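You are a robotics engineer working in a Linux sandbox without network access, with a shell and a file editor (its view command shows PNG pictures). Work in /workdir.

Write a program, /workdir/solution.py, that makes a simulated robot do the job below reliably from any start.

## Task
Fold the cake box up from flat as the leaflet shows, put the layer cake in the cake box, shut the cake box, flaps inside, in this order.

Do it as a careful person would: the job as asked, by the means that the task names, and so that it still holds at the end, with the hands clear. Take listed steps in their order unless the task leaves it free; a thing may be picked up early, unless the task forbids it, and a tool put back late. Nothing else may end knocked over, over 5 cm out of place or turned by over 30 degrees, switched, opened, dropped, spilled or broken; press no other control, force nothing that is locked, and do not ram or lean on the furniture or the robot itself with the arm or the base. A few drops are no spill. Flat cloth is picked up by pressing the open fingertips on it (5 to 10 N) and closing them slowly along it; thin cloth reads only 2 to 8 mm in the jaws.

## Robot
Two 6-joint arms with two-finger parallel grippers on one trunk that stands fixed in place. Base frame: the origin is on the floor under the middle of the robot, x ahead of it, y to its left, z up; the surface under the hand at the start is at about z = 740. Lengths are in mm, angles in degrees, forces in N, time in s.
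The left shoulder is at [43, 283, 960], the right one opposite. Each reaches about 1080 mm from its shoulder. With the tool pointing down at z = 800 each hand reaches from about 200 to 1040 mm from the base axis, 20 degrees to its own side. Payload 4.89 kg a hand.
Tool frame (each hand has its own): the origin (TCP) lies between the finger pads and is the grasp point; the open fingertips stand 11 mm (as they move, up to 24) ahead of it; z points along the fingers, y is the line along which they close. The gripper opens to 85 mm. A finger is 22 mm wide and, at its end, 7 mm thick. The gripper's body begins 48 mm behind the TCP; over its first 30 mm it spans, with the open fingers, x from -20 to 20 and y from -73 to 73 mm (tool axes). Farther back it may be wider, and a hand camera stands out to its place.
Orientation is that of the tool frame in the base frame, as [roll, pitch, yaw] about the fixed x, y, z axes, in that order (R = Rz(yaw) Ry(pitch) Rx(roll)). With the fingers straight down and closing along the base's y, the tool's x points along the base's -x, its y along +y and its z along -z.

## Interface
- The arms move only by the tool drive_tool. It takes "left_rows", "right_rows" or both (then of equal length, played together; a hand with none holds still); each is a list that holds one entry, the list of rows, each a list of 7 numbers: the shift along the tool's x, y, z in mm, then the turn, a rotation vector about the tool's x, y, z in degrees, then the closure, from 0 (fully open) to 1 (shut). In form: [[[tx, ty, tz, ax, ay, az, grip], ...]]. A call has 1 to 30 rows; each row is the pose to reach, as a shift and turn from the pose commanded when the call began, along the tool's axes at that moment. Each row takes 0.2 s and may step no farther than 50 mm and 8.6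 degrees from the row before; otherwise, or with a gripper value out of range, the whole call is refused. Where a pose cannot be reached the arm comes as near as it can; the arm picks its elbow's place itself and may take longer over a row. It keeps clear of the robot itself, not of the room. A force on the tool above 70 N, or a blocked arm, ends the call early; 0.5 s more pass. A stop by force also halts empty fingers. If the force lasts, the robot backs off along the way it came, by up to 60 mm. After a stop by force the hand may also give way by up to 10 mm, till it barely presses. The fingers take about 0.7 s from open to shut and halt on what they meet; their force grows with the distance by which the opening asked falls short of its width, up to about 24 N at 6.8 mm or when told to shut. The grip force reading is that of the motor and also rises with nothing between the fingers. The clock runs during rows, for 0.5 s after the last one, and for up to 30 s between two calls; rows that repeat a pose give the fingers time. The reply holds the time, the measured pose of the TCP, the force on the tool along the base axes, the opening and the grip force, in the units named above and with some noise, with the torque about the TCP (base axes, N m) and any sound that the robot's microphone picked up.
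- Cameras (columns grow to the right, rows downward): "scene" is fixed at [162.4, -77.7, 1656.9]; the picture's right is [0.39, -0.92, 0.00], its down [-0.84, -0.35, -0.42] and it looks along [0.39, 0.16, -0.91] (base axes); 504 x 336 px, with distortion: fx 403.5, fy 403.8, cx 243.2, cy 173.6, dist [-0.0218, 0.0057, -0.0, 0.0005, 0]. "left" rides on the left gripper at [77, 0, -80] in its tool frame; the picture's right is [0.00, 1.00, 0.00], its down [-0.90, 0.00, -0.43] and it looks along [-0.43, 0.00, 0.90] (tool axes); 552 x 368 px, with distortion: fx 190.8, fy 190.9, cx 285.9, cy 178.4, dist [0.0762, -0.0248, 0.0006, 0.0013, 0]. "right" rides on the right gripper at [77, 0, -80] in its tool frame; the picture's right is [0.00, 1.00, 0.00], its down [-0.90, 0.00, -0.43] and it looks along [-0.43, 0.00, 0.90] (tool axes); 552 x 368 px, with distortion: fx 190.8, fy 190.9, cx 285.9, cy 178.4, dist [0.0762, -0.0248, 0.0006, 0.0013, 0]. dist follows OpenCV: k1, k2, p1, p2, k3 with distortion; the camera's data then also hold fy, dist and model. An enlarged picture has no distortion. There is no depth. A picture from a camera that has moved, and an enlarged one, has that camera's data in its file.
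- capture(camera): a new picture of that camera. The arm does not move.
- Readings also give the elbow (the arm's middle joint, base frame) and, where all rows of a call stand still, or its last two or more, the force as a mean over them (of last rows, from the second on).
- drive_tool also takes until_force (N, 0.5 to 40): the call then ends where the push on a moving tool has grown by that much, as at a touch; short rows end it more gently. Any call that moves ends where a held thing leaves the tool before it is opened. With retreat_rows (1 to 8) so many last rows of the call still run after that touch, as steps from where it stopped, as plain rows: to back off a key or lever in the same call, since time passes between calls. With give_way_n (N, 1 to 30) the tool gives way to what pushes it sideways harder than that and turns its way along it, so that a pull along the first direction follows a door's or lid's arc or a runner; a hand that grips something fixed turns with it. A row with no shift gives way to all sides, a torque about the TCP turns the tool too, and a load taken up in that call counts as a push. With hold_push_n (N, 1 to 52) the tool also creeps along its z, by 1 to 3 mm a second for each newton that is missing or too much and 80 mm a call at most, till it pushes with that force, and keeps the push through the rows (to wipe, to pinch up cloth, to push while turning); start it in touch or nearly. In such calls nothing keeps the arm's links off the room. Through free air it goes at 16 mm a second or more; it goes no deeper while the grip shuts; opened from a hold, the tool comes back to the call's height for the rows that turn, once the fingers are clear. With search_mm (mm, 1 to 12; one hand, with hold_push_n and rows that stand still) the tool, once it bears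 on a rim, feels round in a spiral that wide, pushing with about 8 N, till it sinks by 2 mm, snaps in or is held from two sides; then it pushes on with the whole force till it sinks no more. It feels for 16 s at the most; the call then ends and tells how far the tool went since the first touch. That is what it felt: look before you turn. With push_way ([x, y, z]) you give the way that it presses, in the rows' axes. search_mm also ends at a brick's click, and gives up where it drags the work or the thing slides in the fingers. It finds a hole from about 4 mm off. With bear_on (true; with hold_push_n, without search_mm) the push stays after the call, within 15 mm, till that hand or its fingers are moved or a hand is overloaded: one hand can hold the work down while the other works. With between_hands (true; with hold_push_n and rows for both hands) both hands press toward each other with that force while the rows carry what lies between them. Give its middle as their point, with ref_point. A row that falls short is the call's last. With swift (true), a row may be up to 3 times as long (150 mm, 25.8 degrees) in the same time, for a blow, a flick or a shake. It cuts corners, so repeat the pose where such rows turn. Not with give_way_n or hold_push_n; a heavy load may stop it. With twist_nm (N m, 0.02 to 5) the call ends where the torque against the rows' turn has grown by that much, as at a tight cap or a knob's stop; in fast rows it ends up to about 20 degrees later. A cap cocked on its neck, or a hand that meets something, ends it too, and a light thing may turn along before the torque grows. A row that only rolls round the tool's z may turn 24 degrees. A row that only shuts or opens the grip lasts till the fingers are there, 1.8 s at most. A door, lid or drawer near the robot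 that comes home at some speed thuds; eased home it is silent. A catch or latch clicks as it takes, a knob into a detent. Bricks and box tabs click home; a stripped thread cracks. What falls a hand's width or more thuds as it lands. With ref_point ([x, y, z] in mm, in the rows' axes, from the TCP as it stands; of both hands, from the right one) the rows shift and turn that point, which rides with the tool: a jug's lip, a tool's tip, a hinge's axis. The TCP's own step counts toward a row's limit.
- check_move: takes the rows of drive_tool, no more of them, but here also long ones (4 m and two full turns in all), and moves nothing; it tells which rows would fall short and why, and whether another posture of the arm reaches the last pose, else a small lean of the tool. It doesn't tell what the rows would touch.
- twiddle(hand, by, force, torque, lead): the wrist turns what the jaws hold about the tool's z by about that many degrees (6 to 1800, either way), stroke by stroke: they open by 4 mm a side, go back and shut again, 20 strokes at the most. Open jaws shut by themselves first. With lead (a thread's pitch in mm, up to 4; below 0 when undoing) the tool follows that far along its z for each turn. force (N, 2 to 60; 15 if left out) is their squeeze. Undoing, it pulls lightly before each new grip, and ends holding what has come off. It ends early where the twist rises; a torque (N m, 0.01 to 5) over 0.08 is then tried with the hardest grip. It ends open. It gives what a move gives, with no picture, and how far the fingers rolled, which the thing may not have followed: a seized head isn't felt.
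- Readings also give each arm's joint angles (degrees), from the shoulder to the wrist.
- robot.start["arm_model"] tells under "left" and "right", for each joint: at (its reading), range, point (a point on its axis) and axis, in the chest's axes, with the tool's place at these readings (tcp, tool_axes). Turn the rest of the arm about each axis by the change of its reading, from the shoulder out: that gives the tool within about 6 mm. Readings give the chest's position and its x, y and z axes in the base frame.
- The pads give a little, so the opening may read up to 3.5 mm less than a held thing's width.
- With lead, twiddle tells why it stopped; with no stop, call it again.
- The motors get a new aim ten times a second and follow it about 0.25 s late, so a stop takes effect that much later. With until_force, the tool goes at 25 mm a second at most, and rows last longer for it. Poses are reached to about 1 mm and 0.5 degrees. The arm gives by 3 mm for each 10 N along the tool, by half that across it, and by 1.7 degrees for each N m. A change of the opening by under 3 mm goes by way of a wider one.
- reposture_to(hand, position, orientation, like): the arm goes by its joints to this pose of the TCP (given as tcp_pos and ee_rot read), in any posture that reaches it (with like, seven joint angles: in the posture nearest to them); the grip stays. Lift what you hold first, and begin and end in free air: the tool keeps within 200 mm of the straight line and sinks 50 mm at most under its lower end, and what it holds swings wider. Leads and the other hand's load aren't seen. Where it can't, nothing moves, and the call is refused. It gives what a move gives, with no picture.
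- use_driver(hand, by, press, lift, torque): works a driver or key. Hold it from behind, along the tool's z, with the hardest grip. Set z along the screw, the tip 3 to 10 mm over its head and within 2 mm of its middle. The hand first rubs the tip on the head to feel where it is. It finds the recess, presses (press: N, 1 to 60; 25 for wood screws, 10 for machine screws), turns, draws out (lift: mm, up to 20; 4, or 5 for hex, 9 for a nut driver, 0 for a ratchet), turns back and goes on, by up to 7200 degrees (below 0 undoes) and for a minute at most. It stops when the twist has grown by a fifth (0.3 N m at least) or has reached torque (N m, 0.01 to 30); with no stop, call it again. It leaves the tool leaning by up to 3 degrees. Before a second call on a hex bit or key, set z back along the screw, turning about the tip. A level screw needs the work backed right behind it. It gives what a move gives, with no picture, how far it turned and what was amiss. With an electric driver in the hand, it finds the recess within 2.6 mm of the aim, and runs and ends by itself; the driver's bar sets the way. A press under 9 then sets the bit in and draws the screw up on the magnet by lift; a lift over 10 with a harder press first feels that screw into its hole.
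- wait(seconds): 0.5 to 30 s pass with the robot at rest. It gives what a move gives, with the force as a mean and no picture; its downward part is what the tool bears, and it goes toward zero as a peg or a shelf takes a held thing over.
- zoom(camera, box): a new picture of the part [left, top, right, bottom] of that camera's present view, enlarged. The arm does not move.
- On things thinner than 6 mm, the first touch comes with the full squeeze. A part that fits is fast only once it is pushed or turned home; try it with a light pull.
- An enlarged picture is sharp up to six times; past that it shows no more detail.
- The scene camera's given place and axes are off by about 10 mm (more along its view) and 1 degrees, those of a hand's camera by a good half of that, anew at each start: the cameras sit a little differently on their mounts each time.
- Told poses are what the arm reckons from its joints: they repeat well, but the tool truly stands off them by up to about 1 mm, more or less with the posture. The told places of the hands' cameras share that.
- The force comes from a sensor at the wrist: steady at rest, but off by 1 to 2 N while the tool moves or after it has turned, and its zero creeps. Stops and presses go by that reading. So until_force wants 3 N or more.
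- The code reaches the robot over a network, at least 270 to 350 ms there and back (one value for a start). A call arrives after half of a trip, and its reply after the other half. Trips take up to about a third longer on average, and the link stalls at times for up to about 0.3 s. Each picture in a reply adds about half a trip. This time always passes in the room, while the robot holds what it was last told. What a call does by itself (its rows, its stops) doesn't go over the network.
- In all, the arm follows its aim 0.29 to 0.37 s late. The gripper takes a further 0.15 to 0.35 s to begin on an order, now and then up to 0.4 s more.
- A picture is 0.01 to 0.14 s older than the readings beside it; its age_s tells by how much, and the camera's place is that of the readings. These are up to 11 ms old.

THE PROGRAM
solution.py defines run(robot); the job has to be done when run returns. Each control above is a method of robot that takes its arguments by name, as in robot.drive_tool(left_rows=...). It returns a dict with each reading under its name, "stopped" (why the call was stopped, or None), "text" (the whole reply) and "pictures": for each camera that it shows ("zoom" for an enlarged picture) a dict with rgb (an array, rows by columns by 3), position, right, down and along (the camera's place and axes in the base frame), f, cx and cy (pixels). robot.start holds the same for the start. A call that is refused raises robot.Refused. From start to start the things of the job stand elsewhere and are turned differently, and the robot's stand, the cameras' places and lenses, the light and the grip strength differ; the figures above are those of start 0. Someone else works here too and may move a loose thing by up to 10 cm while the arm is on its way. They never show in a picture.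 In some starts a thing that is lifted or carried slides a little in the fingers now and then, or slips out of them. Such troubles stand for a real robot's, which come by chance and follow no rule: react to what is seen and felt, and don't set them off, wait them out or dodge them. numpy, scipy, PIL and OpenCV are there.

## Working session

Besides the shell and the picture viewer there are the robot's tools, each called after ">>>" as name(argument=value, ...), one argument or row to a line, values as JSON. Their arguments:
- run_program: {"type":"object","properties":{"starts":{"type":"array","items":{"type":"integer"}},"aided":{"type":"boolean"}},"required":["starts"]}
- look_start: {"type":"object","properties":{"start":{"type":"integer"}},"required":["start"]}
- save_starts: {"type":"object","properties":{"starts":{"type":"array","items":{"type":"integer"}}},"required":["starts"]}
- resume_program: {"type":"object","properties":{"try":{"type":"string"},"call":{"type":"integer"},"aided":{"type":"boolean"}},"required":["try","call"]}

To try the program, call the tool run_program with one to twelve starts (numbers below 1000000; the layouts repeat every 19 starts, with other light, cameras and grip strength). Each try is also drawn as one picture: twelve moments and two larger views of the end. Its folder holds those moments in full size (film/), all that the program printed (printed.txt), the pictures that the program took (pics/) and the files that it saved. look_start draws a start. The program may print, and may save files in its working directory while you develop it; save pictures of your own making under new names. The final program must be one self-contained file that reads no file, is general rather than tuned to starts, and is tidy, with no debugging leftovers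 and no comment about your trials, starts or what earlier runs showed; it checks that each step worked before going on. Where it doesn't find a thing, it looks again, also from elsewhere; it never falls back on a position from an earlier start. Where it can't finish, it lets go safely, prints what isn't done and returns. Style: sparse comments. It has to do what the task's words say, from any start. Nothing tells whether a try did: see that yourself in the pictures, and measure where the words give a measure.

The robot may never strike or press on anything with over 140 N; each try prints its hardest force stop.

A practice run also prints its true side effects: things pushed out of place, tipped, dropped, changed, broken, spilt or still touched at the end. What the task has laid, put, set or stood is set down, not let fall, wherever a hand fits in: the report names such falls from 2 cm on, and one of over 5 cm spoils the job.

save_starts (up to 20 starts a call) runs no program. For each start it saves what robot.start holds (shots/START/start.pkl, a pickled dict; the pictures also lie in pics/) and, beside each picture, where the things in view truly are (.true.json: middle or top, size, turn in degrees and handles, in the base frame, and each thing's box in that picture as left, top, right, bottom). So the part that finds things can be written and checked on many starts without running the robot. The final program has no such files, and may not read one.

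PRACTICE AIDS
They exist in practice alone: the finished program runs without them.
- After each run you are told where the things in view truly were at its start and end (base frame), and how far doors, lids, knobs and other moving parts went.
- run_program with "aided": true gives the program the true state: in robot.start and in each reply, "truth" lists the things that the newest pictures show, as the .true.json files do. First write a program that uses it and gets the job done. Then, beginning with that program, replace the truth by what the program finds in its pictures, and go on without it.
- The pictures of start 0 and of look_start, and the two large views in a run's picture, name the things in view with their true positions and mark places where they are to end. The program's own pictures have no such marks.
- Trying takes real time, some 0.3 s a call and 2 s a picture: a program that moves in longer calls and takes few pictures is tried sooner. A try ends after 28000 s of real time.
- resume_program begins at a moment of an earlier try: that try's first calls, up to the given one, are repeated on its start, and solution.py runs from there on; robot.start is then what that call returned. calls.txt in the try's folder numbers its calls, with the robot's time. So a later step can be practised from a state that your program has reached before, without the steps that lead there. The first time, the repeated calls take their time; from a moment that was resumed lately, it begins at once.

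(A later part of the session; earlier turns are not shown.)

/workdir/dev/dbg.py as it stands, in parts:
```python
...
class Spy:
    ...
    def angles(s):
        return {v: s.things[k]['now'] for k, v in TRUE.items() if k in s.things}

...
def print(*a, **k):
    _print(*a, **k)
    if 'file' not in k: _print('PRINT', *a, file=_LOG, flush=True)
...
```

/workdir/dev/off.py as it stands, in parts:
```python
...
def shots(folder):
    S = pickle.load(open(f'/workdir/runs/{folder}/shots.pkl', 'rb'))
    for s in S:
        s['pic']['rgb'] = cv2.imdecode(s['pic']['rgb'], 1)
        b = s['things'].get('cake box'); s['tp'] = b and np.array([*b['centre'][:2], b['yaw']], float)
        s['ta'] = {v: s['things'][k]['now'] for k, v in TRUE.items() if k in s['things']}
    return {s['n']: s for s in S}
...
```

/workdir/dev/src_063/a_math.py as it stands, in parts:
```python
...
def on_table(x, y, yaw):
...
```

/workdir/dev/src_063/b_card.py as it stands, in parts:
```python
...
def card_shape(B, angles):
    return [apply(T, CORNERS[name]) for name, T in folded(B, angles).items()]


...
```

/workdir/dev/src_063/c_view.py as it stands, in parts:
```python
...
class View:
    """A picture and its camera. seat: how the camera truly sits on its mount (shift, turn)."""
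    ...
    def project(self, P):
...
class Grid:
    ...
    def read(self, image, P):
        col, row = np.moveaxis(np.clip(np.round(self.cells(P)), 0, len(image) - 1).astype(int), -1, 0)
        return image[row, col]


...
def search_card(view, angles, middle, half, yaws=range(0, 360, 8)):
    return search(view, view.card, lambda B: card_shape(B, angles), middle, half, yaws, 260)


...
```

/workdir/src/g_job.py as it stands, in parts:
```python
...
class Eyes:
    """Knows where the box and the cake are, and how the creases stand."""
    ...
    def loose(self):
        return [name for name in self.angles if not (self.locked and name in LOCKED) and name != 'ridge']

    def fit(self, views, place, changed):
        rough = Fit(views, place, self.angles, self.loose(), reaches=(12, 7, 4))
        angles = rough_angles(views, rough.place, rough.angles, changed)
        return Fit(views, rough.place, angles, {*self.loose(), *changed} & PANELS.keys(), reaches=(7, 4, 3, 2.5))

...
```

>>> run_program(
  starts=[57,58,59,60,61,63,64,66,68,70],
  aided=true,
)

```text
start 57: the program ran to its end; ended at 727 s after 391 calls; force stops 0; side effects: none; picture: runs/066_start57/film.png
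truly, at the start (base frame, mm): cake box middle [437.0, 150.0, 741.0], turned -40.0 degrees; layer cake middle [497.0, -134.0, 767.0], turned -42.0 degrees; cake box inside top [437.0, 151.0, 742.0], turned -40.0 degrees; cake board middle [497.0, -134.0, 746.0], turned -46.0 degrees; cake box lid flap middle [566.0, 304.0, 741.0], turned to 0.0 degrees (shut 90.0, open 0.0); box leaflet middle [782.0, 163.0, 873.0], turned -97.0 degrees; cake box lid middle [525.0, 256.0, 741.0], turned to 0.0 degrees (shut 90.0, open 0.0); cake box right lid wing middle [606.0, 192.0, 741.0], turned to 0.0 degrees (shut 90.0, open 0.0); cake box right front ear middle [474.0, 22.0, 741.0], turned to -0.0 degrees (shut 90.0, open 0.0); cake box left lid wing middle [449.0, 324.0, 741.0], turned to 0.0 degrees (shut 90.0, open 0.0); cake box back wall middle [482.0, 204.0, 741.0], turned to 0.0 degrees (shut 90.0, open 0.0); cake box right side middle [522.0, 78.0, 741.0], turned to -0.0 degrees (shut 90.0, open 0.0); cake box inner wall middle [361.0, 61.0, 741.0], turned to -0.0 degrees (shut 90.0, open 0.0); cake box wall top middle [376.0, 78.0, 741.0], turned to -0.0 degrees (shut 90.0, open 0.0); cake box front wall middle [391.0, 96.0, 741.0], turned to -0.0 degrees (shut 90.0, open 0.0); cake box left side middle [351.0, 223.0, 741.0], turned to -0.0 degrees (shut 90.0, open 0.0)
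truly, at the end (base frame, mm): cake box inside top [553.0, 106.0, 742.0], turned 92.0 degrees; cake box lid middle [552.0, 106.0, 784.0], turned to 87.7 degrees (shut 90.0, open 0.0); cake box left lid wing middle [558.0, 18.0, 769.0], turned to 87.2 degrees (shut 90.0, open 0.0); cake box right lid wing middle [552.0, 194.0, 769.0], turned to 87.2 degrees (shut 90.0, open 0.0); cake box left side middle [558.0, 15.0, 762.0], turned to 88.9 degrees (shut 90.0, open 0.0); cake box right side middle [551.0, 197.0, 762.0], turned to 88.9 degrees (shut 90.0, open 0.0); cake box wall top middle [602.0, 108.0, 783.0], turned to 85.4 degrees (shut 90.0, open 0.0); cake box back wall middle [505.0, 104.0, 762.0], turned to 91.3 degrees (shut 90.0, open 0.0); cake box inner wall middle [599.0, 107.0, 763.0], turned to 93.6 degrees (shut 90.0, open 0.0); cake box front wall middle [604.0, 108.0, 762.0], turned to 89.3 degrees (shut 90.0, open 0.0); cake board middle [497.0, -134.0, 746.0], turned -46.0 degrees; box leaflet middle [782.0, 163.0, 873.0], turned -97.0 degrees
truly, parts that move: cake box lid flap turns from 90 (shut) to 0 (open) degrees: 0 at the start, 0 to 153.9 on the way, 92.7 at the end; cake box lid turns from 90 (shut) to 0 (open) degrees: 0 at the start, 0 to 95.1 on the way, 87.7 at the end; cake box right lid wing turns from 90 (shut) to 0 (open) degrees: 0 at the start, 0 to 101 on the way, 87.2 at the end; cake box right front ear turns from 90 (shut) to 0 (open) degrees: -0 at the start, -41.2 to 140.1 on the way, 89.5 at the end; cake box left lid wing turns from 90 (shut) to 0 (open) degrees: 0 at the start, 0 to 96.9 on the way, 87.2 at the end; cake box back wall turns from 90 (shut) to 0 (open) degrees: 0 at the start, -0.6 to 92.1 on the way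, 91.3 at the end; cake box right side turns from 90 (shut) to 0 (open) degrees: -0 at the start, -0 to 154.6 on the way, 88.9 at the end; cake box inner wall turns from 90 (shut) to 0 (open) degrees: -0 at the start, -0 to 148.2 on the way, 93.6 at the end
folding up a side: the box is no longer where it was
raising the front wall: the box is no longer where it was
locking the front wall: the box is no longer where it was
tucking the flaps in: the box is no longer where it was
The box is folded up and shut, with the cake in it.

start 58: the program ran to its end; ended at 723 s after 372 calls; force stops 0; side effects: none; picture: runs/066_start58/film.png
truly, at the start (base frame, mm): cake box middle [358.0, 244.0, 741.0], turned -68.0 degrees; layer cake middle [419.0, -29.0, 767.0], turned 81.0 degrees; cake box inside top [359.0, 244.0, 742.0], turned -68.0 degrees; cake board middle [419.0, -29.0, 746.0], turned 77.0 degrees; cake box left lid wing middle [448.0, 392.0, 741.0], turned to 0.0 degrees (shut 90.0, open 0.0); cake box lid flap middle [543.0, 321.0, 741.0], turned to 0.0 degrees (shut 90.0, open 0.0); cake box right side middle [400.0, 140.0, 741.0], turned to -0.0 degrees (shut 90.0, open 0.0); cake box right lid wing middle [527.0, 203.0, 741.0], turned to 0.0 degrees (shut 90.0, open 0.0); cake box lid middle [485.0, 296.0, 741.0], turned to 0.0 degrees (shut 90.0, open 0.0); box leaflet middle [719.0, 265.0, 873.0], turned -78.0 degrees; cake box right front ear middle [332.0, 112.0, 741.0], turned to -0.0 degrees (shut 90.0, open 0.0); cake box left side middle [315.0, 348.0, 741.0], turned to -0.0 degrees (shut 90.0, open 0.0); cake box back wall middle [423.0, 271.0, 741.0], turned to 0.0 degrees (shut 90.0, open 0.0)
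truly, at the end (base frame, mm): cake box inside top [481.0, 175.0, 742.0], turned 81.0 degrees; cake box lid middle [479.0, 175.0, 783.0], turned to 88.4 degrees (shut 90.0, open 0.0); cake box right lid wing middle [496.0, 262.0, 768.0], turned to 87.3 degrees (shut 90.0, open 0.0); cake box left lid wing middle [468.0, 87.0, 768.0], turned to 87.3 degrees (shut 90.0, open 0.0); cake box right side middle [496.0, 265.0, 762.0], turned to 89.2 degrees (shut 90.0, open 0.0); cake box left side middle [468.0, 84.0, 762.0], turned to 89.1 degrees (shut 90.0, open 0.0); cake box wall top middle [529.0, 167.0, 783.0], turned to 90.6 degrees (shut 90.0, open 0.0); cake box back wall middle [433.0, 182.0, 762.0], turned to 91.2 degrees (shut 90.0, open 0.0); cake box front wall middle [531.0, 167.0, 762.0], turned to 89.3 degrees (shut 90.0, open 0.0); cake board middle [419.0, -29.0, 746.0], turned 77.0 degrees; box leaflet middle [719.0, 265.0, 873.0], turned -78.0 degrees
truly, parts that move: cake box left lid wing turns from 90 (shut) to 0 (open) degrees: 0 at the start, 0 to 97 on the way, 87.3 at the end; cake box lid flap turns from 90 (shut) to 0 (open) degrees: 0 at the start, 0 to 155.2 on the way, 92 at the end; cake box right side turns from 90 (shut) to 0 (open) degrees: -0 at the start, -0 to 155.3 on the way, 89.2 at the end; cake box right lid wing turns from 90 (shut) to 0 (open) degrees: 0 at the start, 0 to 102 on the way, 87.3 at the end; cake box lid turns from 90 (shut) to 0 (open) degrees: 0 at the start, 0 to 97.6 on the way, 88.4 at the end; cake box right front ear turns from 90 (shut) to 0 (open) degrees: -0 at the start, -44.1 to 142.4 on the way, 89.5 at the end; cake box left side turns from 90 (shut) to 0 (open) degrees: -0 at the start, -0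 to 156.2 on the way, 89.1 at the end; cake box back wall turns from 90 (shut) to 0 (open) degrees: 0 at the start, -1 to 92.1 on the way, 91.2 at the end
raising the front wall: the box is no longer where it was
creasing the lid's wings: the box is no longer where it was
tucking the flaps in: the box is no longer where it was
pushing the lid home: the box is no longer where it was
The box is folded up and shut, with the cake in it.

start 59: the program ran to its end; ended at 665 s after 355 calls; force stops 0; side effects: none; picture: runs/066_start59/film.png
truly, at the start (base frame, mm): cake box middle [461.0, 197.0, 741.0], turned -32.0 degrees; layer cake middle [469.0, -185.0, 767.0], turned -112.0 degrees; cake box inside top [461.0, 198.0, 742.0], turned -32.0 degrees; box leaflet middle [752.0, 175.0, 873.0], turned -88.0 degrees; cake box right lid wing middle [622.0, 263.0, 741.0], turned to 0.0 degrees (shut 90.0, open 0.0); cake box lid flap middle [566.0, 368.0, 741.0], turned to 0.0 degrees (shut 90.0, open 0.0); cake box lid middle [533.0, 315.0, 741.0], turned to 0.0 degrees (shut 90.0, open 0.0); cake box back wall middle [498.0, 258.0, 741.0], turned to 0.0 degrees (shut 90.0, open 0.0); cake board middle [469.0, -185.0, 746.0], turned -116.0 degrees; cake box right side middle [556.0, 139.0, 741.0], turned to -0.0 degrees (shut 90.0, open 0.0); cake box left lid wing middle [447.0, 371.0, 741.0], turned to 0.0 degrees (shut 90.0, open 0.0); cake box right front ear middle [517.0, 76.0, 741.0], turned to -0.0 degrees (shut 90.0, open 0.0); cake box front wall middle [423.0, 137.0, 741.0], turned to -0.0 degrees (shut 90.0, open 0.0); cake box left side middle [365.0, 256.0, 741.0], turned to -0.0 degrees (shut 90.0, open 0.0); cake box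 wall top middle [411.0, 117.0, 741.0], turned to -0.0 degrees (shut 90.0, open 0.0); cake box inner wall middle [399.0, 98.0, 741.0], turned to -0.0 degrees (shut 90.0, open 0.0)
truly, at the end (base frame, mm): cake box inside top [487.0, 68.0, 742.0], turned 85.0 degrees; cake box lid middle [486.0, 68.0, 783.0], turned to 88.9 degrees (shut 90.0, open 0.0); cake box right lid wing middle [496.0, 156.0, 768.0], turned to 87.4 degrees (shut 90.0, open 0.0); cake box left lid wing middle [481.0, -20.0, 768.0], turned to 87.4 degrees (shut 90.0, open 0.0); cake box right side middle [496.0, 159.0, 762.0], turned to 89.5 degrees (shut 90.0, open 0.0); cake box left side middle [481.0, -23.0, 762.0], turned to 89.5 degrees (shut 90.0, open 0.0); cake box wall top middle [536.0, 64.0, 783.0], turned to 93.9 degrees (shut 90.0, open 0.0); cake box back wall middle [440.0, 72.0, 762.0], turned to 91.2 degrees (shut 90.0, open 0.0); cake box inner wall middle [533.0, 65.0, 762.0], turned to 85.1 degrees (shut 90.0, open 0.0); cake box front wall middle [538.0, 64.0, 762.0], turned to 89.3 degrees (shut 90.0, open 0.0); cake board middle [469.0, -185.0, 746.0], turned -116.0 degrees; box leaflet middle [752.0, 175.0, 873.0], turned -88.0 degrees
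truly, parts that move: cake box right lid wing turns from 90 (shut) to 0 (open) degrees: 0 at the start, 0 to 99.5 on the way, 87.4 at the end; cake box lid flap turns from 90 (shut) to 0 (open) degrees: 0 at the start, 0 to 154.2 on the way, 91.6 at the end; cake box lid turns from 90 (shut) to 0 (open) degrees: 0 at the start, 0 to 93.6 on the way, 88.9 at the end; cake box back wall turns from 90 (shut) to 0 (open) degrees: 0 at the start, -1 to 92.1 on the way, 91.2 at the end; cake box right side turns from 90 (shut) to 0 (open) degrees: -0 at the start, -0 to 156.9 on the way, 89.5 at the end; cake box left lid wing turns from 90 (shut) to 0 (open) degrees: 0 at the start, 0 to 97.2 on the way, 87.4 at the end; cake box right front ear turns from 90 (shut) to 0 (open) degrees: -0 at the start, -50.8 to 142.1 on the way, 89.5 at the end; cake box front wall turns from 90 (shut) to 0 (open) degrees: -0 at the start, -0.2 to 90.6 on the way, 89.3 at the end
folding up a side: the box is no longer where it was
putting the cake in: the box is no longer where it was
creasing the lid: the box is no longer where it was
tucking the flaps in: the box is no longer where it was
The box is folded up and shut, with the cake in it.

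start 60: the program ran to its end; ended at 703 s after 372 calls; force stops 0; side effects: none; picture: runs/066_start60/film.png
truly, at the start (base frame, mm): cake box middle [410.0, 207.0, 741.0], turned -73.0 degrees; layer cake middle [479.0, -180.0, 767.0], turned 59.0 degrees; cake box inside top [411.0, 207.0, 742.0], turned -73.0 degrees; cake box left lid wing middle [514.0, 346.0, 741.0], turned to 0.0 degrees (shut 90.0, open 0.0); box leaflet middle [778.0, 289.0, 873.0], turned -77.0 degrees; cake box lid flap middle [602.0, 266.0, 741.0], turned to 0.0 degrees (shut 90.0, open 0.0); cake box lid middle [541.0, 247.0, 741.0], turned to 0.0 degrees (shut 90.0, open 0.0); cake box back wall middle [477.0, 228.0, 741.0], turned to 0.0 degrees (shut 90.0, open 0.0); cake box left side middle [377.0, 314.0, 741.0], turned to -0.0 degrees (shut 90.0, open 0.0); cake board middle [479.0, -180.0, 746.0], turned 55.0 degrees; cake box right lid wing middle [574.0, 150.0, 741.0], turned to 0.0 degrees (shut 90.0, open 0.0); cake box left front ear middle [306.0, 292.0, 741.0], turned to -0.0 degrees (shut 90.0, open 0.0); cake box front wall middle [342.0, 186.0, 741.0], turned to -0.0 degrees (shut 90.0, open 0.0); cake box right side middle [443.0, 100.0, 741.0], turned to -0.0 degrees (shut 90.0, open 0.0); cake box wall top middle [320.0, 179.0, 741.0], turned to -0.0 degrees (shut 90.0, open 0.0); cake box inner wall middle [298.0, 173.0, 741.0], turned to -0.0 degrees (shut 90.0, open 0.0)
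truly, at the end (base frame, mm): cake box inside top [523.0, 58.0, 742.0], turned 94.0 degrees; cake box lid middle [521.0, 58.0, 783.0], turned to 88.4 degrees (shut 90.0, open 0.0); cake box right lid wing middle [519.0, 146.0, 768.0], turned to 87.3 degrees (shut 90.0, open 0.0); cake box left lid wing middle [530.0, -30.0, 768.0], turned to 87.3 degrees (shut 90.0, open 0.0); cake box right side middle [518.0, 149.0, 762.0], turned to 89.0 degrees (shut 90.0, open 0.0); cake box left side middle [530.0, -33.0, 762.0], turned to 89.0 degrees (shut 90.0, open 0.0); cake box wall top middle [572.0, 61.0, 783.0], turned to 87.5 degrees (shut 90.0, open 0.0); cake box back wall middle [475.0, 55.0, 762.0], turned to 91.1 degrees (shut 90.0, open 0.0); cake box inner wall middle [569.0, 61.0, 762.0], turned to 91.5 degrees (shut 90.0, open 0.0); cake box front wall middle [574.0, 61.0, 762.0], turned to 89.3 degrees (shut 90.0, open 0.0); cake board middle [479.0, -180.0, 746.0], turned 55.0 degrees; box leaflet middle [778.0, 289.0, 873.0], turned -77.0 degrees
truly, parts that move: cake box left lid wing turns from 90 (shut) to 0 (open) degrees: 0 at the start, 0 to 98.1 on the way, 87.3 at the end; cake box lid flap turns from 90 (shut) to 0 (open) degrees: 0 at the start, 0 to 153.5 on the way, 92 at the end; cake box lid turns from 90 (shut) to 0 (open) degrees: 0 at the start, 0 to 97.6 on the way, 88.4 at the end; cake box back wall turns from 90 (shut) to 0 (open) degrees: 0 at the start, -0.4 to 92.1 on the way, 91.1 at the end; cake box left side turns from 90 (shut) to 0 (open) degrees: -0 at the start, -0 to 156.1 on the way, 89 at the end; cake box right lid wing turns from 90 (shut) to 0 (open) degrees: 0 at the start, 0 to 98.4 on the way, 87.3 at the end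; cake box left front ear turns from 90 (shut) to 0 (open) degrees: -0 at the start, -47.3 to 145.2 on the way, 89.5 at the end; cake box front wall turns from 90 (shut) to 0 (open) degrees: -0 at the start, -0.2 to 90.6 on the way, 89.3 at the end
folding up the sides: the box is no longer where it was
folding the ears in: the box is no longer where it was
creasing the lid's flap: the box is no longer where it was
The box is folded up and shut, with the cake in it.

start 61: the program ran to its end; ended at 682 s after 350 calls; force stops 0; side effects: none; picture: runs/066_start61/film.png
truly, at the start (base frame, mm): cake box middle [503.0, 224.0, 741.0], turned -149.0 degrees; layer cake middle [541.0, -186.0, 767.0], turned 53.0 degrees; cake box inside top [504.0, 223.0, 742.0], turned -149.0 degrees; cake box left front ear middle [560.0, 346.0, 741.0], turned to -0.0 degrees (shut 90.0, open 0.0); cake board middle [541.0, -186.0, 746.0], turned 49.0 degrees; box leaflet middle [802.0, 284.0, 873.0], turned -88.0 degrees; cake box left side middle [599.0, 282.0, 741.0], turned to -0.0 degrees (shut 90.0, open 0.0); cake box inner wall middle [442.0, 324.0, 741.0], turned to -0.0 degrees (shut 90.0, open 0.0); cake box wall top middle [454.0, 305.0, 741.0], turned to -0.0 degrees (shut 90.0, open 0.0); cake box front wall middle [466.0, 285.0, 741.0], turned to -0.0 degrees (shut 90.0, open 0.0); cake box lid flap middle [607.0, 53.0, 741.0], turned to 0.0 degrees (shut 90.0, open 0.0); cake box right lid wing middle [488.0, 51.0, 741.0], turned to 0.0 degrees (shut 90.0, open 0.0); cake box lid middle [574.0, 107.0, 741.0], turned to 0.0 degrees (shut 90.0, open 0.0); cake box back wall middle [540.0, 164.0, 741.0], turned to 0.0 degrees (shut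 90.0, open 0.0); cake box left lid wing middle [664.0, 157.0, 741.0], turned to 0.0 degrees (shut 90.0, open 0.0); cake box right front ear middle [369.0, 230.0, 741.0], turned to -0.0 degrees (shut 90.0, open 0.0)
truly, at the end (base frame, mm): cake box inside top [570.0, 51.0, 742.0], turned 93.0 degrees; cake box lid middle [569.0, 51.0, 784.0], turned to 87.8 degrees (shut 90.0, open 0.0); cake box right lid wing middle [567.0, 139.0, 769.0], turned to 87.3 degrees (shut 90.0, open 0.0); cake box left lid wing middle [576.0, -37.0, 769.0], turned to 87.3 degrees (shut 90.0, open 0.0); cake box right side middle [567.0, 142.0, 762.0], turned to 89.3 degrees (shut 90.0, open 0.0); cake box left side middle [576.0, -40.0, 762.0], turned to 89.2 degrees (shut 90.0, open 0.0); cake box wall top middle [619.0, 53.0, 783.0], turned to 91.7 degrees (shut 90.0, open 0.0); cake box back wall middle [522.0, 48.0, 762.0], turned to 91.3 degrees (shut 90.0, open 0.0); cake box front wall middle [621.0, 53.0, 762.0], turned to 89.3 degrees (shut 90.0, open 0.0); cake board middle [541.0, -186.0, 746.0], turned 49.0 degrees; box leaflet middle [802.0, 284.0, 873.0], turned -88.0 degrees
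truly, parts that move: cake box left front ear turns from 90 (shut) to 0 (open) degrees: -0 at the start, -42.4 to 144.3 on the way, 89.5 at the end; cake box left side turns from 90 (shut) to 0 (open) degrees: -0 at the start, -0 to 155 on the way, 89.2 at the end; cake box inner wall turns from 90 (shut) to 0 (open) degrees: -0 at the start, -0 to 147.9 on the way, 87.3 at the end; cake box wall top turns from 90 (shut) to 0 (open) degrees: -0 at the start, -0 to 93.9 on the way, 91.7 at the end; cake box front wall turns from 90 (shut) to 0 (open) degrees: -0 at the start, -0.2 to 90.6 on the way, 89.3 at the end; cake box lid flap turns from 90 (shut) to 0 (open) degrees: 0 at the start, 0 to 155.3 on the way, 92.6 at the end; cake box right lid wing turns from 90 (shut) to 0 (open) degrees: 0 at the start, 0 to 99.1 on the way, 87.3 at the end; cake box lid turns from 90 (shut) to 0 (open) degrees: 0 at the start, 0 to 96.1 on the way, 87.8 at the end
folding up the sides: the box is no longer where it was
creasing the inner wall: the box is no longer where it was
putting the cake in: the box is no longer where it was
The box is folded up and shut, with the cake in it.

start 63: the program ran to its end; ended at 648 s after 357 calls; force stops 0; side effects: none; picture: runs/066_start63/film.png
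truly, at the start (base frame, mm): cake box middle [451.0, 128.0, 741.0], turned -10.0 degrees; layer cake middle [477.0, -171.0, 767.0], turned -24.0 degrees; cake box inside top [452.0, 129.0, 742.0], turned -10.0 degrees; cake board middle [477.0, -171.0, 746.0], turned -28.0 degrees; cake box right lid wing middle [577.0, 248.0, 741.0], turned to 0.0 degrees (shut 90.0, open 0.0); box leaflet middle [754.0, 38.0, 873.0], turned -103.0 degrees; cake box lid flap middle [487.0, 326.0, 741.0], turned to 0.0 degrees (shut 90.0, open 0.0); cake box lid middle [476.0, 264.0, 741.0], turned to 0.0 degrees (shut 90.0, open 0.0); cake box back wall middle [464.0, 198.0, 741.0], turned to 0.0 degrees (shut 90.0, open 0.0); cake box right side middle [562.0, 108.0, 741.0], turned to -0.0 degrees (shut 90.0, open 0.0); cake box right front ear middle [548.0, 35.0, 741.0], turned to -0.0 degrees (shut 90.0, open 0.0); cake box inner wall middle [431.0, 13.0, 741.0], turned to -0.0 degrees (shut 90.0, open 0.0); cake box left lid wing middle [375.0, 285.0, 741.0], turned to 0.0 degrees (shut 90.0, open 0.0); cake box wall top middle [435.0, 36.0, 741.0], turned to -0.0 degrees (shut 90.0, open 0.0); cake box front wall middle [439.0, 59.0, 741.0], turned to -0.0 degrees (shut 90.0, open 0.0)
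truly, at the end (base frame, mm): cake box middle [547.0, 128.0, 741.0], turned 102.0 degrees; layer cake middle [540.0, 124.0, 757.0], turned 102.0 degrees; cake box inside top [546.0, 128.0, 742.0], turned 102.0 degrees; cake box left side middle [566.0, 39.0, 762.0], turned to 88.9 degrees (shut 90.0, open 0.0); cake box right side middle [528.0, 218.0, 762.0], turned to 89.1 degrees (shut 90.0, open 0.0); cake box wall top middle [594.0, 138.0, 783.0], turned to 85.3 degrees (shut 90.0, open 0.0); cake box inner wall middle [591.0, 138.0, 763.0], turned to 93.7 degrees (shut 90.0, open 0.0); cake box front wall middle [596.0, 139.0, 762.0], turned to 89.3 degrees (shut 90.0, open 0.0); cake box left lid wing middle [430.0, 3.0, 752.0], turned to 43.6 degrees (shut 90.0, open 0.0); cake box right lid wing middle [389.0, 195.0, 752.0], turned to 44.0 degrees (shut 90.0, open 0.0); box leaflet middle [754.0, 38.0, 873.0], turned -103.0 degrees; cake box back wall middle [478.0, 114.0, 741.0], turned to 0.0 degrees (shut 90.0, open 0.0); cake box lid middle [412.0, 100.0, 741.0], turned to -0.0 degrees (shut 90.0, open 0.0); cake box lid flap middle [351.0, 86.0, 741.0], turned to 0.0 degrees (shut 90.0, open 0.0); cake board middle [477.0, -171.0, 746.0], turned -28.0 degrees
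truly, parts that move: cake box right lid wing turns from 90 (shut) to 0 (open) degrees: 0 at the start, 0 to 87.9 on the way, 44 at the end; cake box lid flap turns from 90 (shut) to 0 (open) degrees: 0 at the start, 0 to 1.2 on the way, 0 at the end; cake box lid turns from 90 (shut) to 0 (open) degrees: 0 at the start, -0.6 to 0.4 on the way, -0 at the end; cake box back wall turns from 90 (shut) to 0 (open) degrees: 0 at the start, -1.8 to 0.2 on the way, 0 at the end; cake box right side turns from 90 (shut) to 0 (open) degrees: -0 at the start, -0 to 155.8 on the way, 89.1 at the end; cake box right front ear turns from 90 (shut) to 0 (open) degrees: -0 at the start, -46 to 140.7 on the way, 89.5 at the end; cake box inner wall turns from 90 (shut) to 0 (open) degrees: -0 at the start, -0 to 148.2 on the way, 93.7 at the end; cake box left lid wing turns from 90 (shut) to 0 (open) degrees: 0 at the start, 0 to 87.1 on the way, 43.6 at the end
creasing the lid's wings: the box is no longer where it was
creasing the lid's flap: the box is no longer where it was
creasing the lid: the finger did not catch the card's edge
creasing the lid: the finger did not catch the card's edge
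creasing the lid: the finger did not catch the card's edge
creasing the lid: the finger did not catch the card's edge
creasing the lid: the finger did not catch the card's edge
Not done: creasing the lid and what comes after it (it did not work in five attempts).

start 64: the program ran to its end; ended at 752 s after 379 calls; force stops 0; side effects: none; picture: runs/066_start64/film.png
truly, at the start (base frame, mm): cake box middle [406.0, 194.0, 741.0], turned -108.0 degrees; layer cake middle [422.0, -131.0, 767.0], turned 176.0 degrees; cake box inside top [407.0, 193.0, 742.0], turned -108.0 degrees; cake box left side middle [441.0, 300.0, 741.0], turned to -0.0 degrees (shut 90.0, open 0.0); cake box left front ear middle [371.0, 323.0, 741.0], turned to -0.0 degrees (shut 90.0, open 0.0); cake board middle [422.0, -131.0, 746.0], turned 172.0 degrees; cake box left lid wing middle [572.0, 247.0, 741.0], turned to 0.0 degrees (shut 90.0, open 0.0); cake box right lid wing middle [507.0, 52.0, 741.0], turned to 0.0 degrees (shut 90.0, open 0.0); cake box back wall middle [473.0, 172.0, 741.0], turned to 0.0 degrees (shut 90.0, open 0.0); cake box front wall middle [339.0, 216.0, 741.0], turned to -0.0 degrees (shut 90.0, open 0.0); box leaflet middle [730.0, 160.0, 873.0], turned -90.0 degrees; cake box wall top middle [317.0, 223.0, 741.0], turned to -0.0 degrees (shut 90.0, open 0.0); cake box lid flap middle [597.0, 131.0, 741.0], turned to 0.0 degrees (shut 90.0, open 0.0); cake box lid middle [537.0, 151.0, 741.0], turned to 0.0 degrees (shut 90.0, open 0.0); cake box inner wall middle [295.0, 230.0, 741.0], turned to -0.0 degrees (shut 90.0, open 0.0); cake box right side middle [371.0, 87.0, 741.0], turned to -0.0 degrees (shut 90.0, open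 0.0)
truly, at the end (base frame, mm): cake box inside top [498.0, 124.0, 742.0], turned 93.0 degrees; cake box lid middle [497.0, 124.0, 784.0], turned to 87.6 degrees (shut 90.0, open 0.0); cake box left lid wing middle [505.0, 36.0, 769.0], turned to 87.3 degrees (shut 90.0, open 0.0); cake box right lid wing middle [495.0, 212.0, 769.0], turned to 87.3 degrees (shut 90.0, open 0.0); cake box left side middle [505.0, 33.0, 762.0], turned to 89.1 degrees (shut 90.0, open 0.0); cake box right side middle [494.0, 215.0, 762.0], turned to 89.1 degrees (shut 90.0, open 0.0); cake box wall top middle [547.0, 126.0, 783.0], turned to 90.0 degrees (shut 90.0, open 0.0); cake box back wall middle [451.0, 121.0, 762.0], turned to 91.3 degrees (shut 90.0, open 0.0); cake box front wall middle [549.0, 127.0, 762.0], turned to 89.3 degrees (shut 90.0, open 0.0); cake board middle [422.0, -131.0, 746.0], turned 172.0 degrees; box leaflet middle [730.0, 160.0, 873.0], turned -90.0 degrees
truly, parts that move: cake box left side turns from 90 (shut) to 0 (open) degrees: -0 at the start, -0 to 156.8 on the way, 89.1 at the end; cake box left front ear turns from 90 (shut) to 0 (open) degrees: -0 at the start, -49.8 to 143.6 on the way, 89.5 at the end; cake box left lid wing turns from 90 (shut) to 0 (open) degrees: 0 at the start, 0 to 102.7 on the way, 87.3 at the end; cake box right lid wing turns from 90 (shut) to 0 (open) degrees: 0 at the start, 0 to 98.7 on the way, 87.3 at the end; cake box back wall turns from 90 (shut) to 0 (open) degrees: 0 at the start, -0.5 to 92.1 on the way, 91.3 at the end; cake box front wall turns from 90 (shut) to 0 (open) degrees: -0 at the start, -0.1 to 90.6 on the way, 89.3 at the end; cake box wall top turns from 90 (shut) to 0 (open) degrees: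 -0 at the start, -0 to 92.2 on the way, 90 at the end; cake box lid flap turns from 90 (shut) to 0 (open) degrees: 0 at the start, 0 to 154.6 on the way, 92.7 at the end
folding up the sides: the box is no longer where it was
folding the ears in: the box is no longer where it was
creasing the lid's flap: the box is no longer where it was
The box is folded up and shut, with the cake in it.

start 66: the program ran to its end; ended at 724 s after 366 calls; force stops 0; side effects: none; picture: runs/066_start66/film.png
truly, at the start (base frame, mm): cake box middle [369.0, 84.0, 741.0], turned -12.0 degrees; layer cake middle [383.0, -264.0, 767.0], turned -54.0 degrees; cake box inside top [369.0, 85.0, 742.0], turned -12.0 degrees; box leaflet middle [659.0, 187.0, 873.0], turned -92.0 degrees; cake box right lid wing middle [499.0, 199.0, 741.0], turned to 0.0 degrees (shut 90.0, open 0.0); cake board middle [383.0, -264.0, 746.0], turned -58.0 degrees; cake box right side middle [478.0, 60.0, 741.0], turned to -0.0 degrees (shut 90.0, open 0.0); cake box right front ear middle [462.0, -13.0, 741.0], turned to -0.0 degrees (shut 90.0, open 0.0); cake box lid middle [398.0, 218.0, 741.0], turned to 0.0 degrees (shut 90.0, open 0.0); cake box back wall middle [384.0, 153.0, 741.0], turned to 0.0 degrees (shut 90.0, open 0.0); cake box lid flap middle [411.0, 280.0, 741.0], turned to 0.0 degrees (shut 90.0, open 0.0); cake box inner wall middle [344.0, -31.0, 741.0], turned to -0.0 degrees (shut 90.0, open 0.0); cake box wall top middle [349.0, -8.0, 741.0], turned to -0.0 degrees (shut 90.0, open 0.0); cake box front wall middle [354.0, 14.0, 741.0], turned to -0.0 degrees (shut 90.0, open 0.0); cake box left lid wing middle [298.0, 243.0, 741.0], turned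 to 0.0 degrees (shut 90.0, open 0.0); cake box left side middle [259.0, 107.0, 741.0], turned to -0.0 degrees (shut 90.0, open 0.0)
truly, at the end (base frame, mm): cake box inside top [455.0, 75.0, 742.0], turned 106.0 degrees; cake box lid middle [453.0, 75.0, 783.0], turned to 88.7 degrees (shut 90.0, open 0.0); cake box right lid wing middle [432.0, 161.0, 768.0], turned to 87.4 degrees (shut 90.0, open 0.0); cake box left lid wing middle [480.0, -9.0, 768.0], turned to 87.4 degrees (shut 90.0, open 0.0); cake box right side middle [431.0, 163.0, 762.0], turned to 89.5 degrees (shut 90.0, open 0.0); cake box left side middle [480.0, -12.0, 762.0], turned to 89.4 degrees (shut 90.0, open 0.0); cake box wall top middle [502.0, 89.0, 783.0], turned to 93.1 degrees (shut 90.0, open 0.0); cake box back wall middle [408.0, 62.0, 762.0], turned to 91.2 degrees (shut 90.0, open 0.0); cake box inner wall middle [499.0, 88.0, 762.0], turned to 85.9 degrees (shut 90.0, open 0.0); cake box front wall middle [504.0, 89.0, 762.0], turned to 89.3 degrees (shut 90.0, open 0.0); box leaflet middle [661.0, 188.0, 873.0], turned -91.0 degrees; cake board middle [383.0, -264.0, 746.0], turned -58.0 degrees
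truly, parts that move: cake box right lid wing turns from 90 (shut) to 0 (open) degrees: 0 at the start, 0 to 99.3 on the way, 87.4 at the end; cake box right side turns from 90 (shut) to 0 (open) degrees: -0 at the start, -0 to 157.4 on the way, 89.5 at the end; cake box right front ear turns from 90 (shut) to 0 (open) degrees: -0 at the start, -53.1 to 137.9 on the way, 89.6 at the end; cake box lid turns from 90 (shut) to 0 (open) degrees: 0 at the start, -0.1 to 98.7 on the way, 88.7 at the end; cake box back wall turns from 90 (shut) to 0 (open) degrees: 0 at the start, -1.2 to 92.1 on the way, 91.2 at the end; cake box lid flap turns from 90 (shut) to 0 (open) degrees: 0 at the start, 0 to 153 on the way, 91.7 at the end; cake box inner wall turns from 90 (shut) to 0 (open) degrees: -0 at the start, -0 to 147.1 on the way, 85.9 at the end; cake box wall top turns from 90 (shut) to 0 (open) degrees: -0 at the start, -0 to 95.3 on the way, 93.1 at the end
creasing the lid's wings: the box is no longer where it was
putting the cake in: the box is no longer where it was
tucking the flaps in: the box is no longer where it was
The box is folded up and shut, with the cake in it.

start 68: the program ran to its end; ended at 700 s after 368 calls; force stops 0; side effects: none; picture: runs/066_start68/film.png
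truly, at the start (base frame, mm): cake box middle [410.0, 248.0, 741.0], turned -153.0 degrees; layer cake middle [470.0, -252.0, 767.0], turned -147.0 degrees; cake box inside top [411.0, 247.0, 742.0], turned -153.0 degrees; cake box left front ear middle [475.0, 366.0, 741.0], turned to -0.0 degrees (shut 90.0, open 0.0); cake box left side middle [510.0, 300.0, 741.0], turned to -0.0 degrees (shut 90.0, open 0.0); cake box wall top middle [367.0, 332.0, 741.0], turned to -0.0 degrees (shut 90.0, open 0.0); cake box inner wall middle [356.0, 352.0, 741.0], turned to -0.0 degrees (shut 90.0, open 0.0); cake box front wall middle [377.0, 311.0, 741.0], turned to -0.0 degrees (shut 90.0, open 0.0); cake box lid flap middle [503.0, 70.0, 741.0], turned to 0.0 degrees (shut 90.0, open 0.0); cake box back wall middle [443.0, 186.0, 741.0], turned to 0.0 degrees (shut 90.0, open 0.0); cake board middle [470.0, -252.0, 746.0], turned -151.0 degrees; cake box right front ear middle [277.0, 263.0, 741.0], turned to -0.0 degrees (shut 90.0, open 0.0); cake box left lid wing middle [566.0, 171.0, 741.0], turned to 0.0 degrees (shut 90.0, open 0.0); box leaflet middle [716.0, 193.0, 873.0], turned -96.0 degrees; cake box right side middle [311.0, 197.0, 741.0], turned to -0.0 degrees (shut 90.0, open 0.0); cake box lid middle [474.0, 126.0, 741.0], turned to 0.0 degrees (shut 90.0, open 0.0)
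truly, at the end (base frame, mm): cake box inside top [506.0, 55.0, 742.0], turned 106.0 degrees; cake box lid middle [505.0, 55.0, 782.0], turned to 90.0 degrees (shut 90.0, open 0.0); cake box right lid wing middle [483.0, 140.0, 767.0], turned to 87.3 degrees (shut 90.0, open 0.0); cake box left lid wing middle [531.0, -29.0, 767.0], turned to 87.3 degrees (shut 90.0, open 0.0); cake box right side middle [482.0, 143.0, 762.0], turned to 88.9 degrees (shut 90.0, open 0.0); cake box left side middle [532.0, -32.0, 762.0], turned to 88.9 degrees (shut 90.0, open 0.0); cake box wall top middle [553.0, 69.0, 783.0], turned to 86.4 degrees (shut 90.0, open 0.0); cake box back wall middle [460.0, 42.0, 762.0], turned to 91.0 degrees (shut 90.0, open 0.0); cake box inner wall middle [550.0, 68.0, 763.0], turned to 92.6 degrees (shut 90.0, open 0.0); cake box front wall middle [555.0, 69.0, 762.0], turned to 89.3 degrees (shut 90.0, open 0.0); box leaflet middle [716.0, 193.0, 873.0], turned -96.0 degrees; cake board middle [470.0, -252.0, 746.0], turned -151.0 degrees
truly, parts that move: cake box left front ear turns from 90 (shut) to 0 (open) degrees: -0 at the start, -45.7 to 146.8 on the way, 89.5 at the end; cake box left side turns from 90 (shut) to 0 (open) degrees: -0 at the start, -0 to 155.8 on the way, 88.9 at the end; cake box wall top turns from 90 (shut) to 0 (open) degrees: -0 at the start, -0 to 88.6 on the way, 86.4 at the end; cake box inner wall turns from 90 (shut) to 0 (open) degrees: -0 at the start, -0 to 146.9 on the way, 92.6 at the end; cake box front wall turns from 90 (shut) to 0 (open) degrees: -0 at the start, -0.2 to 90.6 on the way, 89.3 at the end; cake box lid flap turns from 90 (shut) to 0 (open) degrees: 0 at the start, 0 to 155 on the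 way, 90.5 at the end; cake box back wall turns from 90 (shut) to 0 (open) degrees: 0 at the start, -0.5 to 91.3 on the way, 91 at the end; cake box right front ear turns from 90 (shut) to 0 (open) degrees: -0 at the start, -42.3 to 143 on the way, 89.5 at the end
folding up a side: the box is no longer where it was
raising the front wall: the box is no longer where it was
creasing the lid's wings: the box is no longer where it was
pushing the lid home: the box is no longer where it was
The box is folded up and shut, with the cake in it.

start 70: the program ran to its end; ended at 787 s after 402 calls; force stops 0; side effects: none; picture: runs/066_start70/film.png
truly, at the start (base frame, mm): cake box middle [779.0, 71.0, 741.0], turned -141.0 degrees; layer cake middle [625.0, -81.0, 767.0], turned -49.0 degrees; cake box inside top [780.0, 70.0, 742.0], turned -141.0 degrees; cake board middle [625.0, -81.0, 746.0], turned -53.0 degrees; cake box inner wall middle [706.0, 162.0, 741.0], turned to -0.0 degrees (shut 90.0, open 0.0); cake box wall top middle [720.0, 144.0, 741.0], turned to -0.0 degrees (shut 90.0, open 0.0); cake box right front ear middle [646.0, 59.0, 741.0], turned to -0.0 degrees (shut 90.0, open 0.0); cake box front wall middle [735.0, 126.0, 741.0], turned to -0.0 degrees (shut 90.0, open 0.0); cake box left front ear middle [819.0, 199.0, 741.0], turned to -0.0 degrees (shut 90.0, open 0.0); cake box right side middle [692.0, 1.0, 741.0], turned to -0.0 degrees (shut 90.0, open 0.0); cake box right lid wing middle [788.0, -102.0, 741.0], turned to 0.0 degrees (shut 90.0, open 0.0); cake box left side middle [866.0, 142.0, 741.0], turned to -0.0 degrees (shut 90.0, open 0.0)
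truly, at the end (base frame, mm): cake box inside top [764.0, 143.0, 742.0], turned 79.0 degrees; cake box lid middle [763.0, 143.0, 783.0], turned to 88.4 degrees (shut 90.0, open 0.0); cake box right lid wing middle [783.0, 229.0, 768.0], turned to 87.3 degrees (shut 90.0, open 0.0); cake box left lid wing middle [749.0, 56.0, 768.0], turned to 87.3 degrees (shut 90.0, open 0.0); cake box right side middle [783.0, 232.0, 762.0], turned to 89.0 degrees (shut 90.0, open 0.0); cake box left side middle [748.0, 53.0, 762.0], turned to 88.9 degrees (shut 90.0, open 0.0); cake box wall top middle [812.0, 133.0, 783.0], turned to 85.1 degrees (shut 90.0, open 0.0); cake box back wall middle [717.0, 152.0, 762.0], turned to 91.2 degrees (shut 90.0, open 0.0); cake box inner wall middle [809.0, 134.0, 763.0], turned to 93.8 degrees (shut 90.0, open 0.0); cake box front wall middle [814.0, 133.0, 762.0], turned to 89.3 degrees (shut 90.0, open 0.0); cake board middle [625.0, -81.0, 746.0], turned -53.0 degrees; box leaflet middle [1043.0, -116.0, 873.0], turned -136.0 degrees
truly, parts that move: cake box inner wall turns from 90 (shut) to 0 (open) degrees: -0 at the start, -0 to 148.1 on the way, 93.8 at the end; cake box wall top turns from 90 (shut) to 0 (open) degrees: -0 at the start, -0 to 87.4 on the way, 85.1 at the end; cake box right front ear turns from 90 (shut) to 0 (open) degrees: -0 at the start, -39.5 to 142.7 on the way, 89.5 at the end; cake box front wall turns from 90 (shut) to 0 (open) degrees: -0 at the start, -0.1 to 90.6 on the way, 89.3 at the end; cake box left front ear turns from 90 (shut) to 0 (open) degrees: -0 at the start, -36 to 141.1 on the way, 89.5 at the end; cake box right side turns from 90 (shut) to 0 (open) degrees: -0 at the start,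 -0.1 to 154.2 on the way, 89 at the end; cake box right lid wing turns from 90 (shut) to 0 (open) degrees: 0 at the start, -4.9 to 97.4 on the way, 87.3 at the end; cake box left side turns from 90 (shut) to 0 (open) degrees: -0 at the start, -0 to 153.3 on the way, 88.9 at the end
creasing the lid's wings: the box is no longer where it was
creasing the lid: the box is no longer where it was
tucking the flaps in: the box is no longer where it was
The box is folded up and shut, with the cake in it.
```

```bash
cd /workdir; grep -v "  go \|glance l" runs/066_start63/log.txt | sed -n '/DISTURB crease_wing/,$p' | cut -c1-190 | head -50; grep "look #" runs/066_start70/log.txt | cut -c1-170 | tail -12
```

```text
DISTURB crease_wing [-59.2 -78.3 -5.7]
crease_wing [1] #164
    glance FAILED #168 the box is no longer where it was share 0.03 err[76.8 -50.8 9.4] was err[83.1 -50.2 5.9] s+=89 s-=89 e+=90 e-=90 front=89 ridge=86 inner=93
PRINT creasing the lid's wings: the box is no longer where it was
  look #175 t308 [465.9 181.8 83.9] err[-1.2 -0.0 -0.1] sh1.00 ridge=92/86 inner=87/93 w+=4/0
    goal [570.5 158.8 90.0] lack -17
slide [] #175
  look #186 t331 [569.2 158.6 89.7] err[-0.4 0.8 -0.3] sh0.99 ridge=92/86 inner=87/93 w+=4/0
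crease_wing [1] #186
    catch off 0.9 d -2.2 z -0.4 at 0.3 in 142 f[8.8 3.1 1.9]
  look #201 t355 [569.2 158.6 89.6] err[-0.4 0.8 -0.4] sh0.99 ridge=92/86 inner=87/94 w+=48/44
crease_wing [-1] #201
    catch off -0.4 d -3.0 z 0.2 at 0.3 in 142 f[-7.4 -1.1 0.8]
  look #218 t382 [569.4 159.0 89.8] err[-0.0 0.6 -0.2] sh0.99 ridge=92/86 inner=87/94 w+=47/44 w-=49/44
slide [] #218
  look #229 t405 [545.9 127.3 101.1] err[-0.5 1.3 0.1] sh1.00 ridge=92/85 inner=87/94 w+=48/44 w-=49/44
DISTURB crease_flap [-23.6 -31.7 11.3]
crease_flap [] #229
    glance FAILED #233 the box is no longer where it was share 0.04 err[23.5 -22.9 -17.8] was err[26.1 -27.9 -11.2] s+=89 s-=89 e+=90 e-=90 front=89 ridge=85 inner=94 w+=44 w-=44
PRINT creasing the lid's flap: the box is no longer where it was
  look #237 t419 [546.4 126.6 101.0] err[-1.3 0.9 -0.0] sh0.86 ridge=92/85 inner=87/94 w+=46/44 w-=49/44 flap=55/0
    cake in False err[-0.9 -1.6 0.1] [-279.8 126.4 0.0]
put_cake [] #237
DISTURB sight_cake [-46.6 76.4 4.0]
    cake [476.4 -173.1 156.0] err[0.3 -2.2 0.0]
    set down: width 52.0 grip 16.5
      #251 stop: stopped in row 15 (right hand): the force on the tool changed by as much as was asked; the commanded pose now 
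    down at 6.2 [742.0, 772.0]
  look #255 t459 [546.6 127.1 100.9] err[-0.8 0.5 -0.1] sh0.89 ridge=92/85 inner=87/94 w+=46/44 w-=48/44 flap=55/0
    cake in True err[2.5 1.9 0.0] [-0.1 10.2 0.0]
crease_lid [] #255
    catch FAILED #270 the finger did not catch the card's edge share 0.86 err[-1.6 0.5 -0.1] was err[-0.8 0.5 -0.1] s+=89 s-=89 e+=90 e-=90 front=89 ridge=85 inner=94 back=-1 w+=44 w-=44 fla
PRINT creasing the lid: the finger did not catch the card's edge
  look #275 t492 [546.5 127.3 101.1] err[-0.6 0.6 0.1] sh0.92 ridge=92/85 inner=87/94 w+=46/44 w-=48/44 flap=59/0 back=2/0 lid=-3/-0
crease_lid [] #275
    catch FAILED #290 the finger did not catch the card's edge share 0.68 err[-1.7 0.5 -0.0] was err[-0.6 0.6 0.1] s+=89 s-=89 e+=90 e-=90 front=89 ridge=85 inner=94 back=-1 w+=44 w-=44 flap
PRINT creasing the lid: the finger did not catch the card's edge
  look #295 t525 [546.5 127.3 101.2] err[-0.6 0.6 0.2] sh0.92 ridge=92/85 inner=87/94 w+=46/44 w-=48/44 flap=58/0 back=3/-0 lid=-5/0
crease_lid [] #295
    catch FAILED #310 the finger did not catch the card's edge share 0.68 err[-1.4 1.2 0.1] was err[-0.4 1.6 0.2] s+=89 s-=89 e+=90 e-=90 front=89 ridge=85 inner=94 back=-1 w+=44 w-=44 flap=
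PRINT creasing the lid: the finger did not catch the card's edge
  look #315 t558 [547.0 127.3 101.2] err[-0.7 0.1 0.2] sh0.92 ridge=92/85 inner=87/94 w+=46/44 w-=47/44 flap=59/0 back=4/0 lid=-6/-0
crease_lid [] #315
    catch FAILED #330 the finger did not catch the card's edge share 0.69 err[-1.6 0.7 0.1] was err[-0.5 1.1 0.2] s+=89 s-=89 e+=90 e-=90 front=89 ridge=85 inner=94 back=-1 w+=44 w-=44 flap=
PRINT creasing the lid: the finger did not catch the card's edge
  look #334 t590 [546.9 127.6 101.7] err[-0.3 0.2 -0.3] sh0.92 ridge=92/85 inner=87/94 w+=46/44 w-=48/44 flap=60/0 back=5/0 lid=-6/-0
crease_lid [] #334
    catch FAILED #349 the finger did not catch the card's edge share 0.76 err[-1.4 0.9 -0.5] was err[-0.1 1.2 -0.3] s+=89 s-=89 e+=90 e-=90 front=89 ridge=85 inner=94 back=-2 w+=44 w-=44 fla
PRINT creasing the lid: the finger did not catch the card's edge
  look #353 t622 [546.6 128.1 102.1] err[0.2 0.4 0.1] sh0.93 ridge=92/85 inner=87/94 w+=46/44 w-=47/44 flap=59/0 back=4/0 lid=-6/-0
  look #235 t432 [761.4 143.4 78.2] err[0.2 0.7 0.2] sh0.95 ridge=92/86 inner=87/93 w+=3/0
  look #251 t459 [761.7 143.1 78.2] err[1.0 0.6 0.2] sh0.96 ridge=92/86 inner=87/94 w+=47/44
  look #267 t485 [761.9 143.5 78.2] err[0.5 0.2 0.2] sh0.97 ridge=92/86 inner=87/94 w+=47/44 w-=48/44
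  look #289 t524 [765.5 145.9 79.2] err[0.8 0.7 0.2] sh0.99 ridge=92/85 inner=87/94 w+=46/44 w-=48/44 flap=84/82
  look #306 t560 [765.8 145.8 79.1] err[0.8 0.4 0.1] sh0.91 ridge=92/85 inner=87/94 w+=47/44 w-=47/44 flap=84/82
  look #317 t584 [775.4 176.8 84.4] err[0.8 -0.3 -0.6] sh0.89 ridge=92/85 inner=87/94 w+=47/44 w-=47/44 flap=84/82
  look #325 t596 [775.2 177.2 84.5] err[1.2 -0.1 -0.5] sh0.97 ridge=92/85 inner=87/94 w+=48/44 w-=47/44 flap=85/82 back=0/0 lid=-0/0
  look #336 t620 [762.7 142.0 78.3] err[0.9 0.5 0.3] sh0.98 ridge=92/85 inner=87/94 w+=46/44 w-=47/44 flap=85/82 back=2/0 lid=-2/0
  look #354 t657 [762.9 141.9 78.4] err[0.8 0.2 0.4] sh0.94 ridge=92/85 inner=87/94 w+=36/34 w-=35/34 flap=85/83 back=34/32 lid=40/43
  look #368 t680 [763.0 142.1 78.7] err[1.1 0.2 0.7] sh0.93 ridge=92/85 inner=87/94 w+=37/34 w-=36/34 flap=95/83 back=32/32 lid=42/43
  look #382 t707 [763.1 144.3 78.2] err[1.1 1.2 0.2] sh0.88 ridge=92/85 inner=87/94 w+=88/87 w-=88/87 flap=94/82 back=63/63 lid=101/102
  look #399 t762 [765.0 143.7 78.7] err[0.5 1.1 -0.3] sh0.92 ridge=92/85 inner=87/94 w+=88/87 w-=88/87 flap=86/92 back=91/91 lid=92/88
```

```bash
cd /workdir; cat > dev/t11.py <<'E'
import sys,pickle,cv2,numpy as np
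exec(''.join(open(f'/workdir/src/{n}').read() for n in sorted(__import__('os').listdir('/workdir/src'))))
np.set_printoptions(precision=1,suppress=True)
def load(run): return pickle.load(open(f'/workdir/runs/{run}/shots.pkl','rb'))
def view(s): return View({**s['pic'],'rgb':cv2.imdecode(s['pic']['rgb'],1)},s['camera'],s['seat'])
def draw(views,place,angles,out='pics/m.png'):
    ims=[]
    for v in views:
        im=cv2.resize(np.uint8(v.rgb[...,::-1]),None,fx=2,fy=2)
        for P in card_shape(on_table(*place),angles): cv2.polylines(im,[np.int32(v.project(P)*2+.5)],True,(0,255,0),1)
        cardim=cv2.resize(np.uint8((v.card+1)*127),None,fx=2,fy=2)
        ims.append(np.hstack([im,cv2.cvtColor(cardim,cv2.COLOR_GRAY2BGR)]))
    cv2.imwrite(out,cv2.resize(np.vstack(ims),None,fx=.6,fy=.6,interpolation=cv2.INTER_AREA))
if __name__=='__main__':
    S=load('066_start63'); ss=[s for s in S if s['n'] in (236,237)]; views=[view(s) for s in ss]
    st=pickle.load(open('runs/066_start63/state_237.pkl','rb'))
    draw(views,st['place'],st['angles'])
    e=Eyes.__new__(Eyes); e.angles=ss[0]['angles']; e.locked=True
    f=e.fit(views,ss[0]['place'],['flap']); print(f.place,f.share,f.angles.get('flap'))
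    for v in views:
        sc,p=search_card(v,e.angles,ss[0]['place'],150,ss[0]['place'][2]+np.arange(-40,41,8)); f=e.fit(views,p,['flap',*e.loose()]); print(sc,p,f.place,f.share,f.angles.get('flap'))
E
python3 dev/t11.py
```

```text
[546.4 126.6 101. ] 0.8599562363238512 55.048027664885915
0.645880937576294 [543.4 125.   97.8] [546.  126.5 100.9] 0.9762419006479481 2.902487125676643
0.8183631896972656 [543.4 117.   97.8] [546.  126.5 100.9] 0.9762419006479481 2.904351752817497
```

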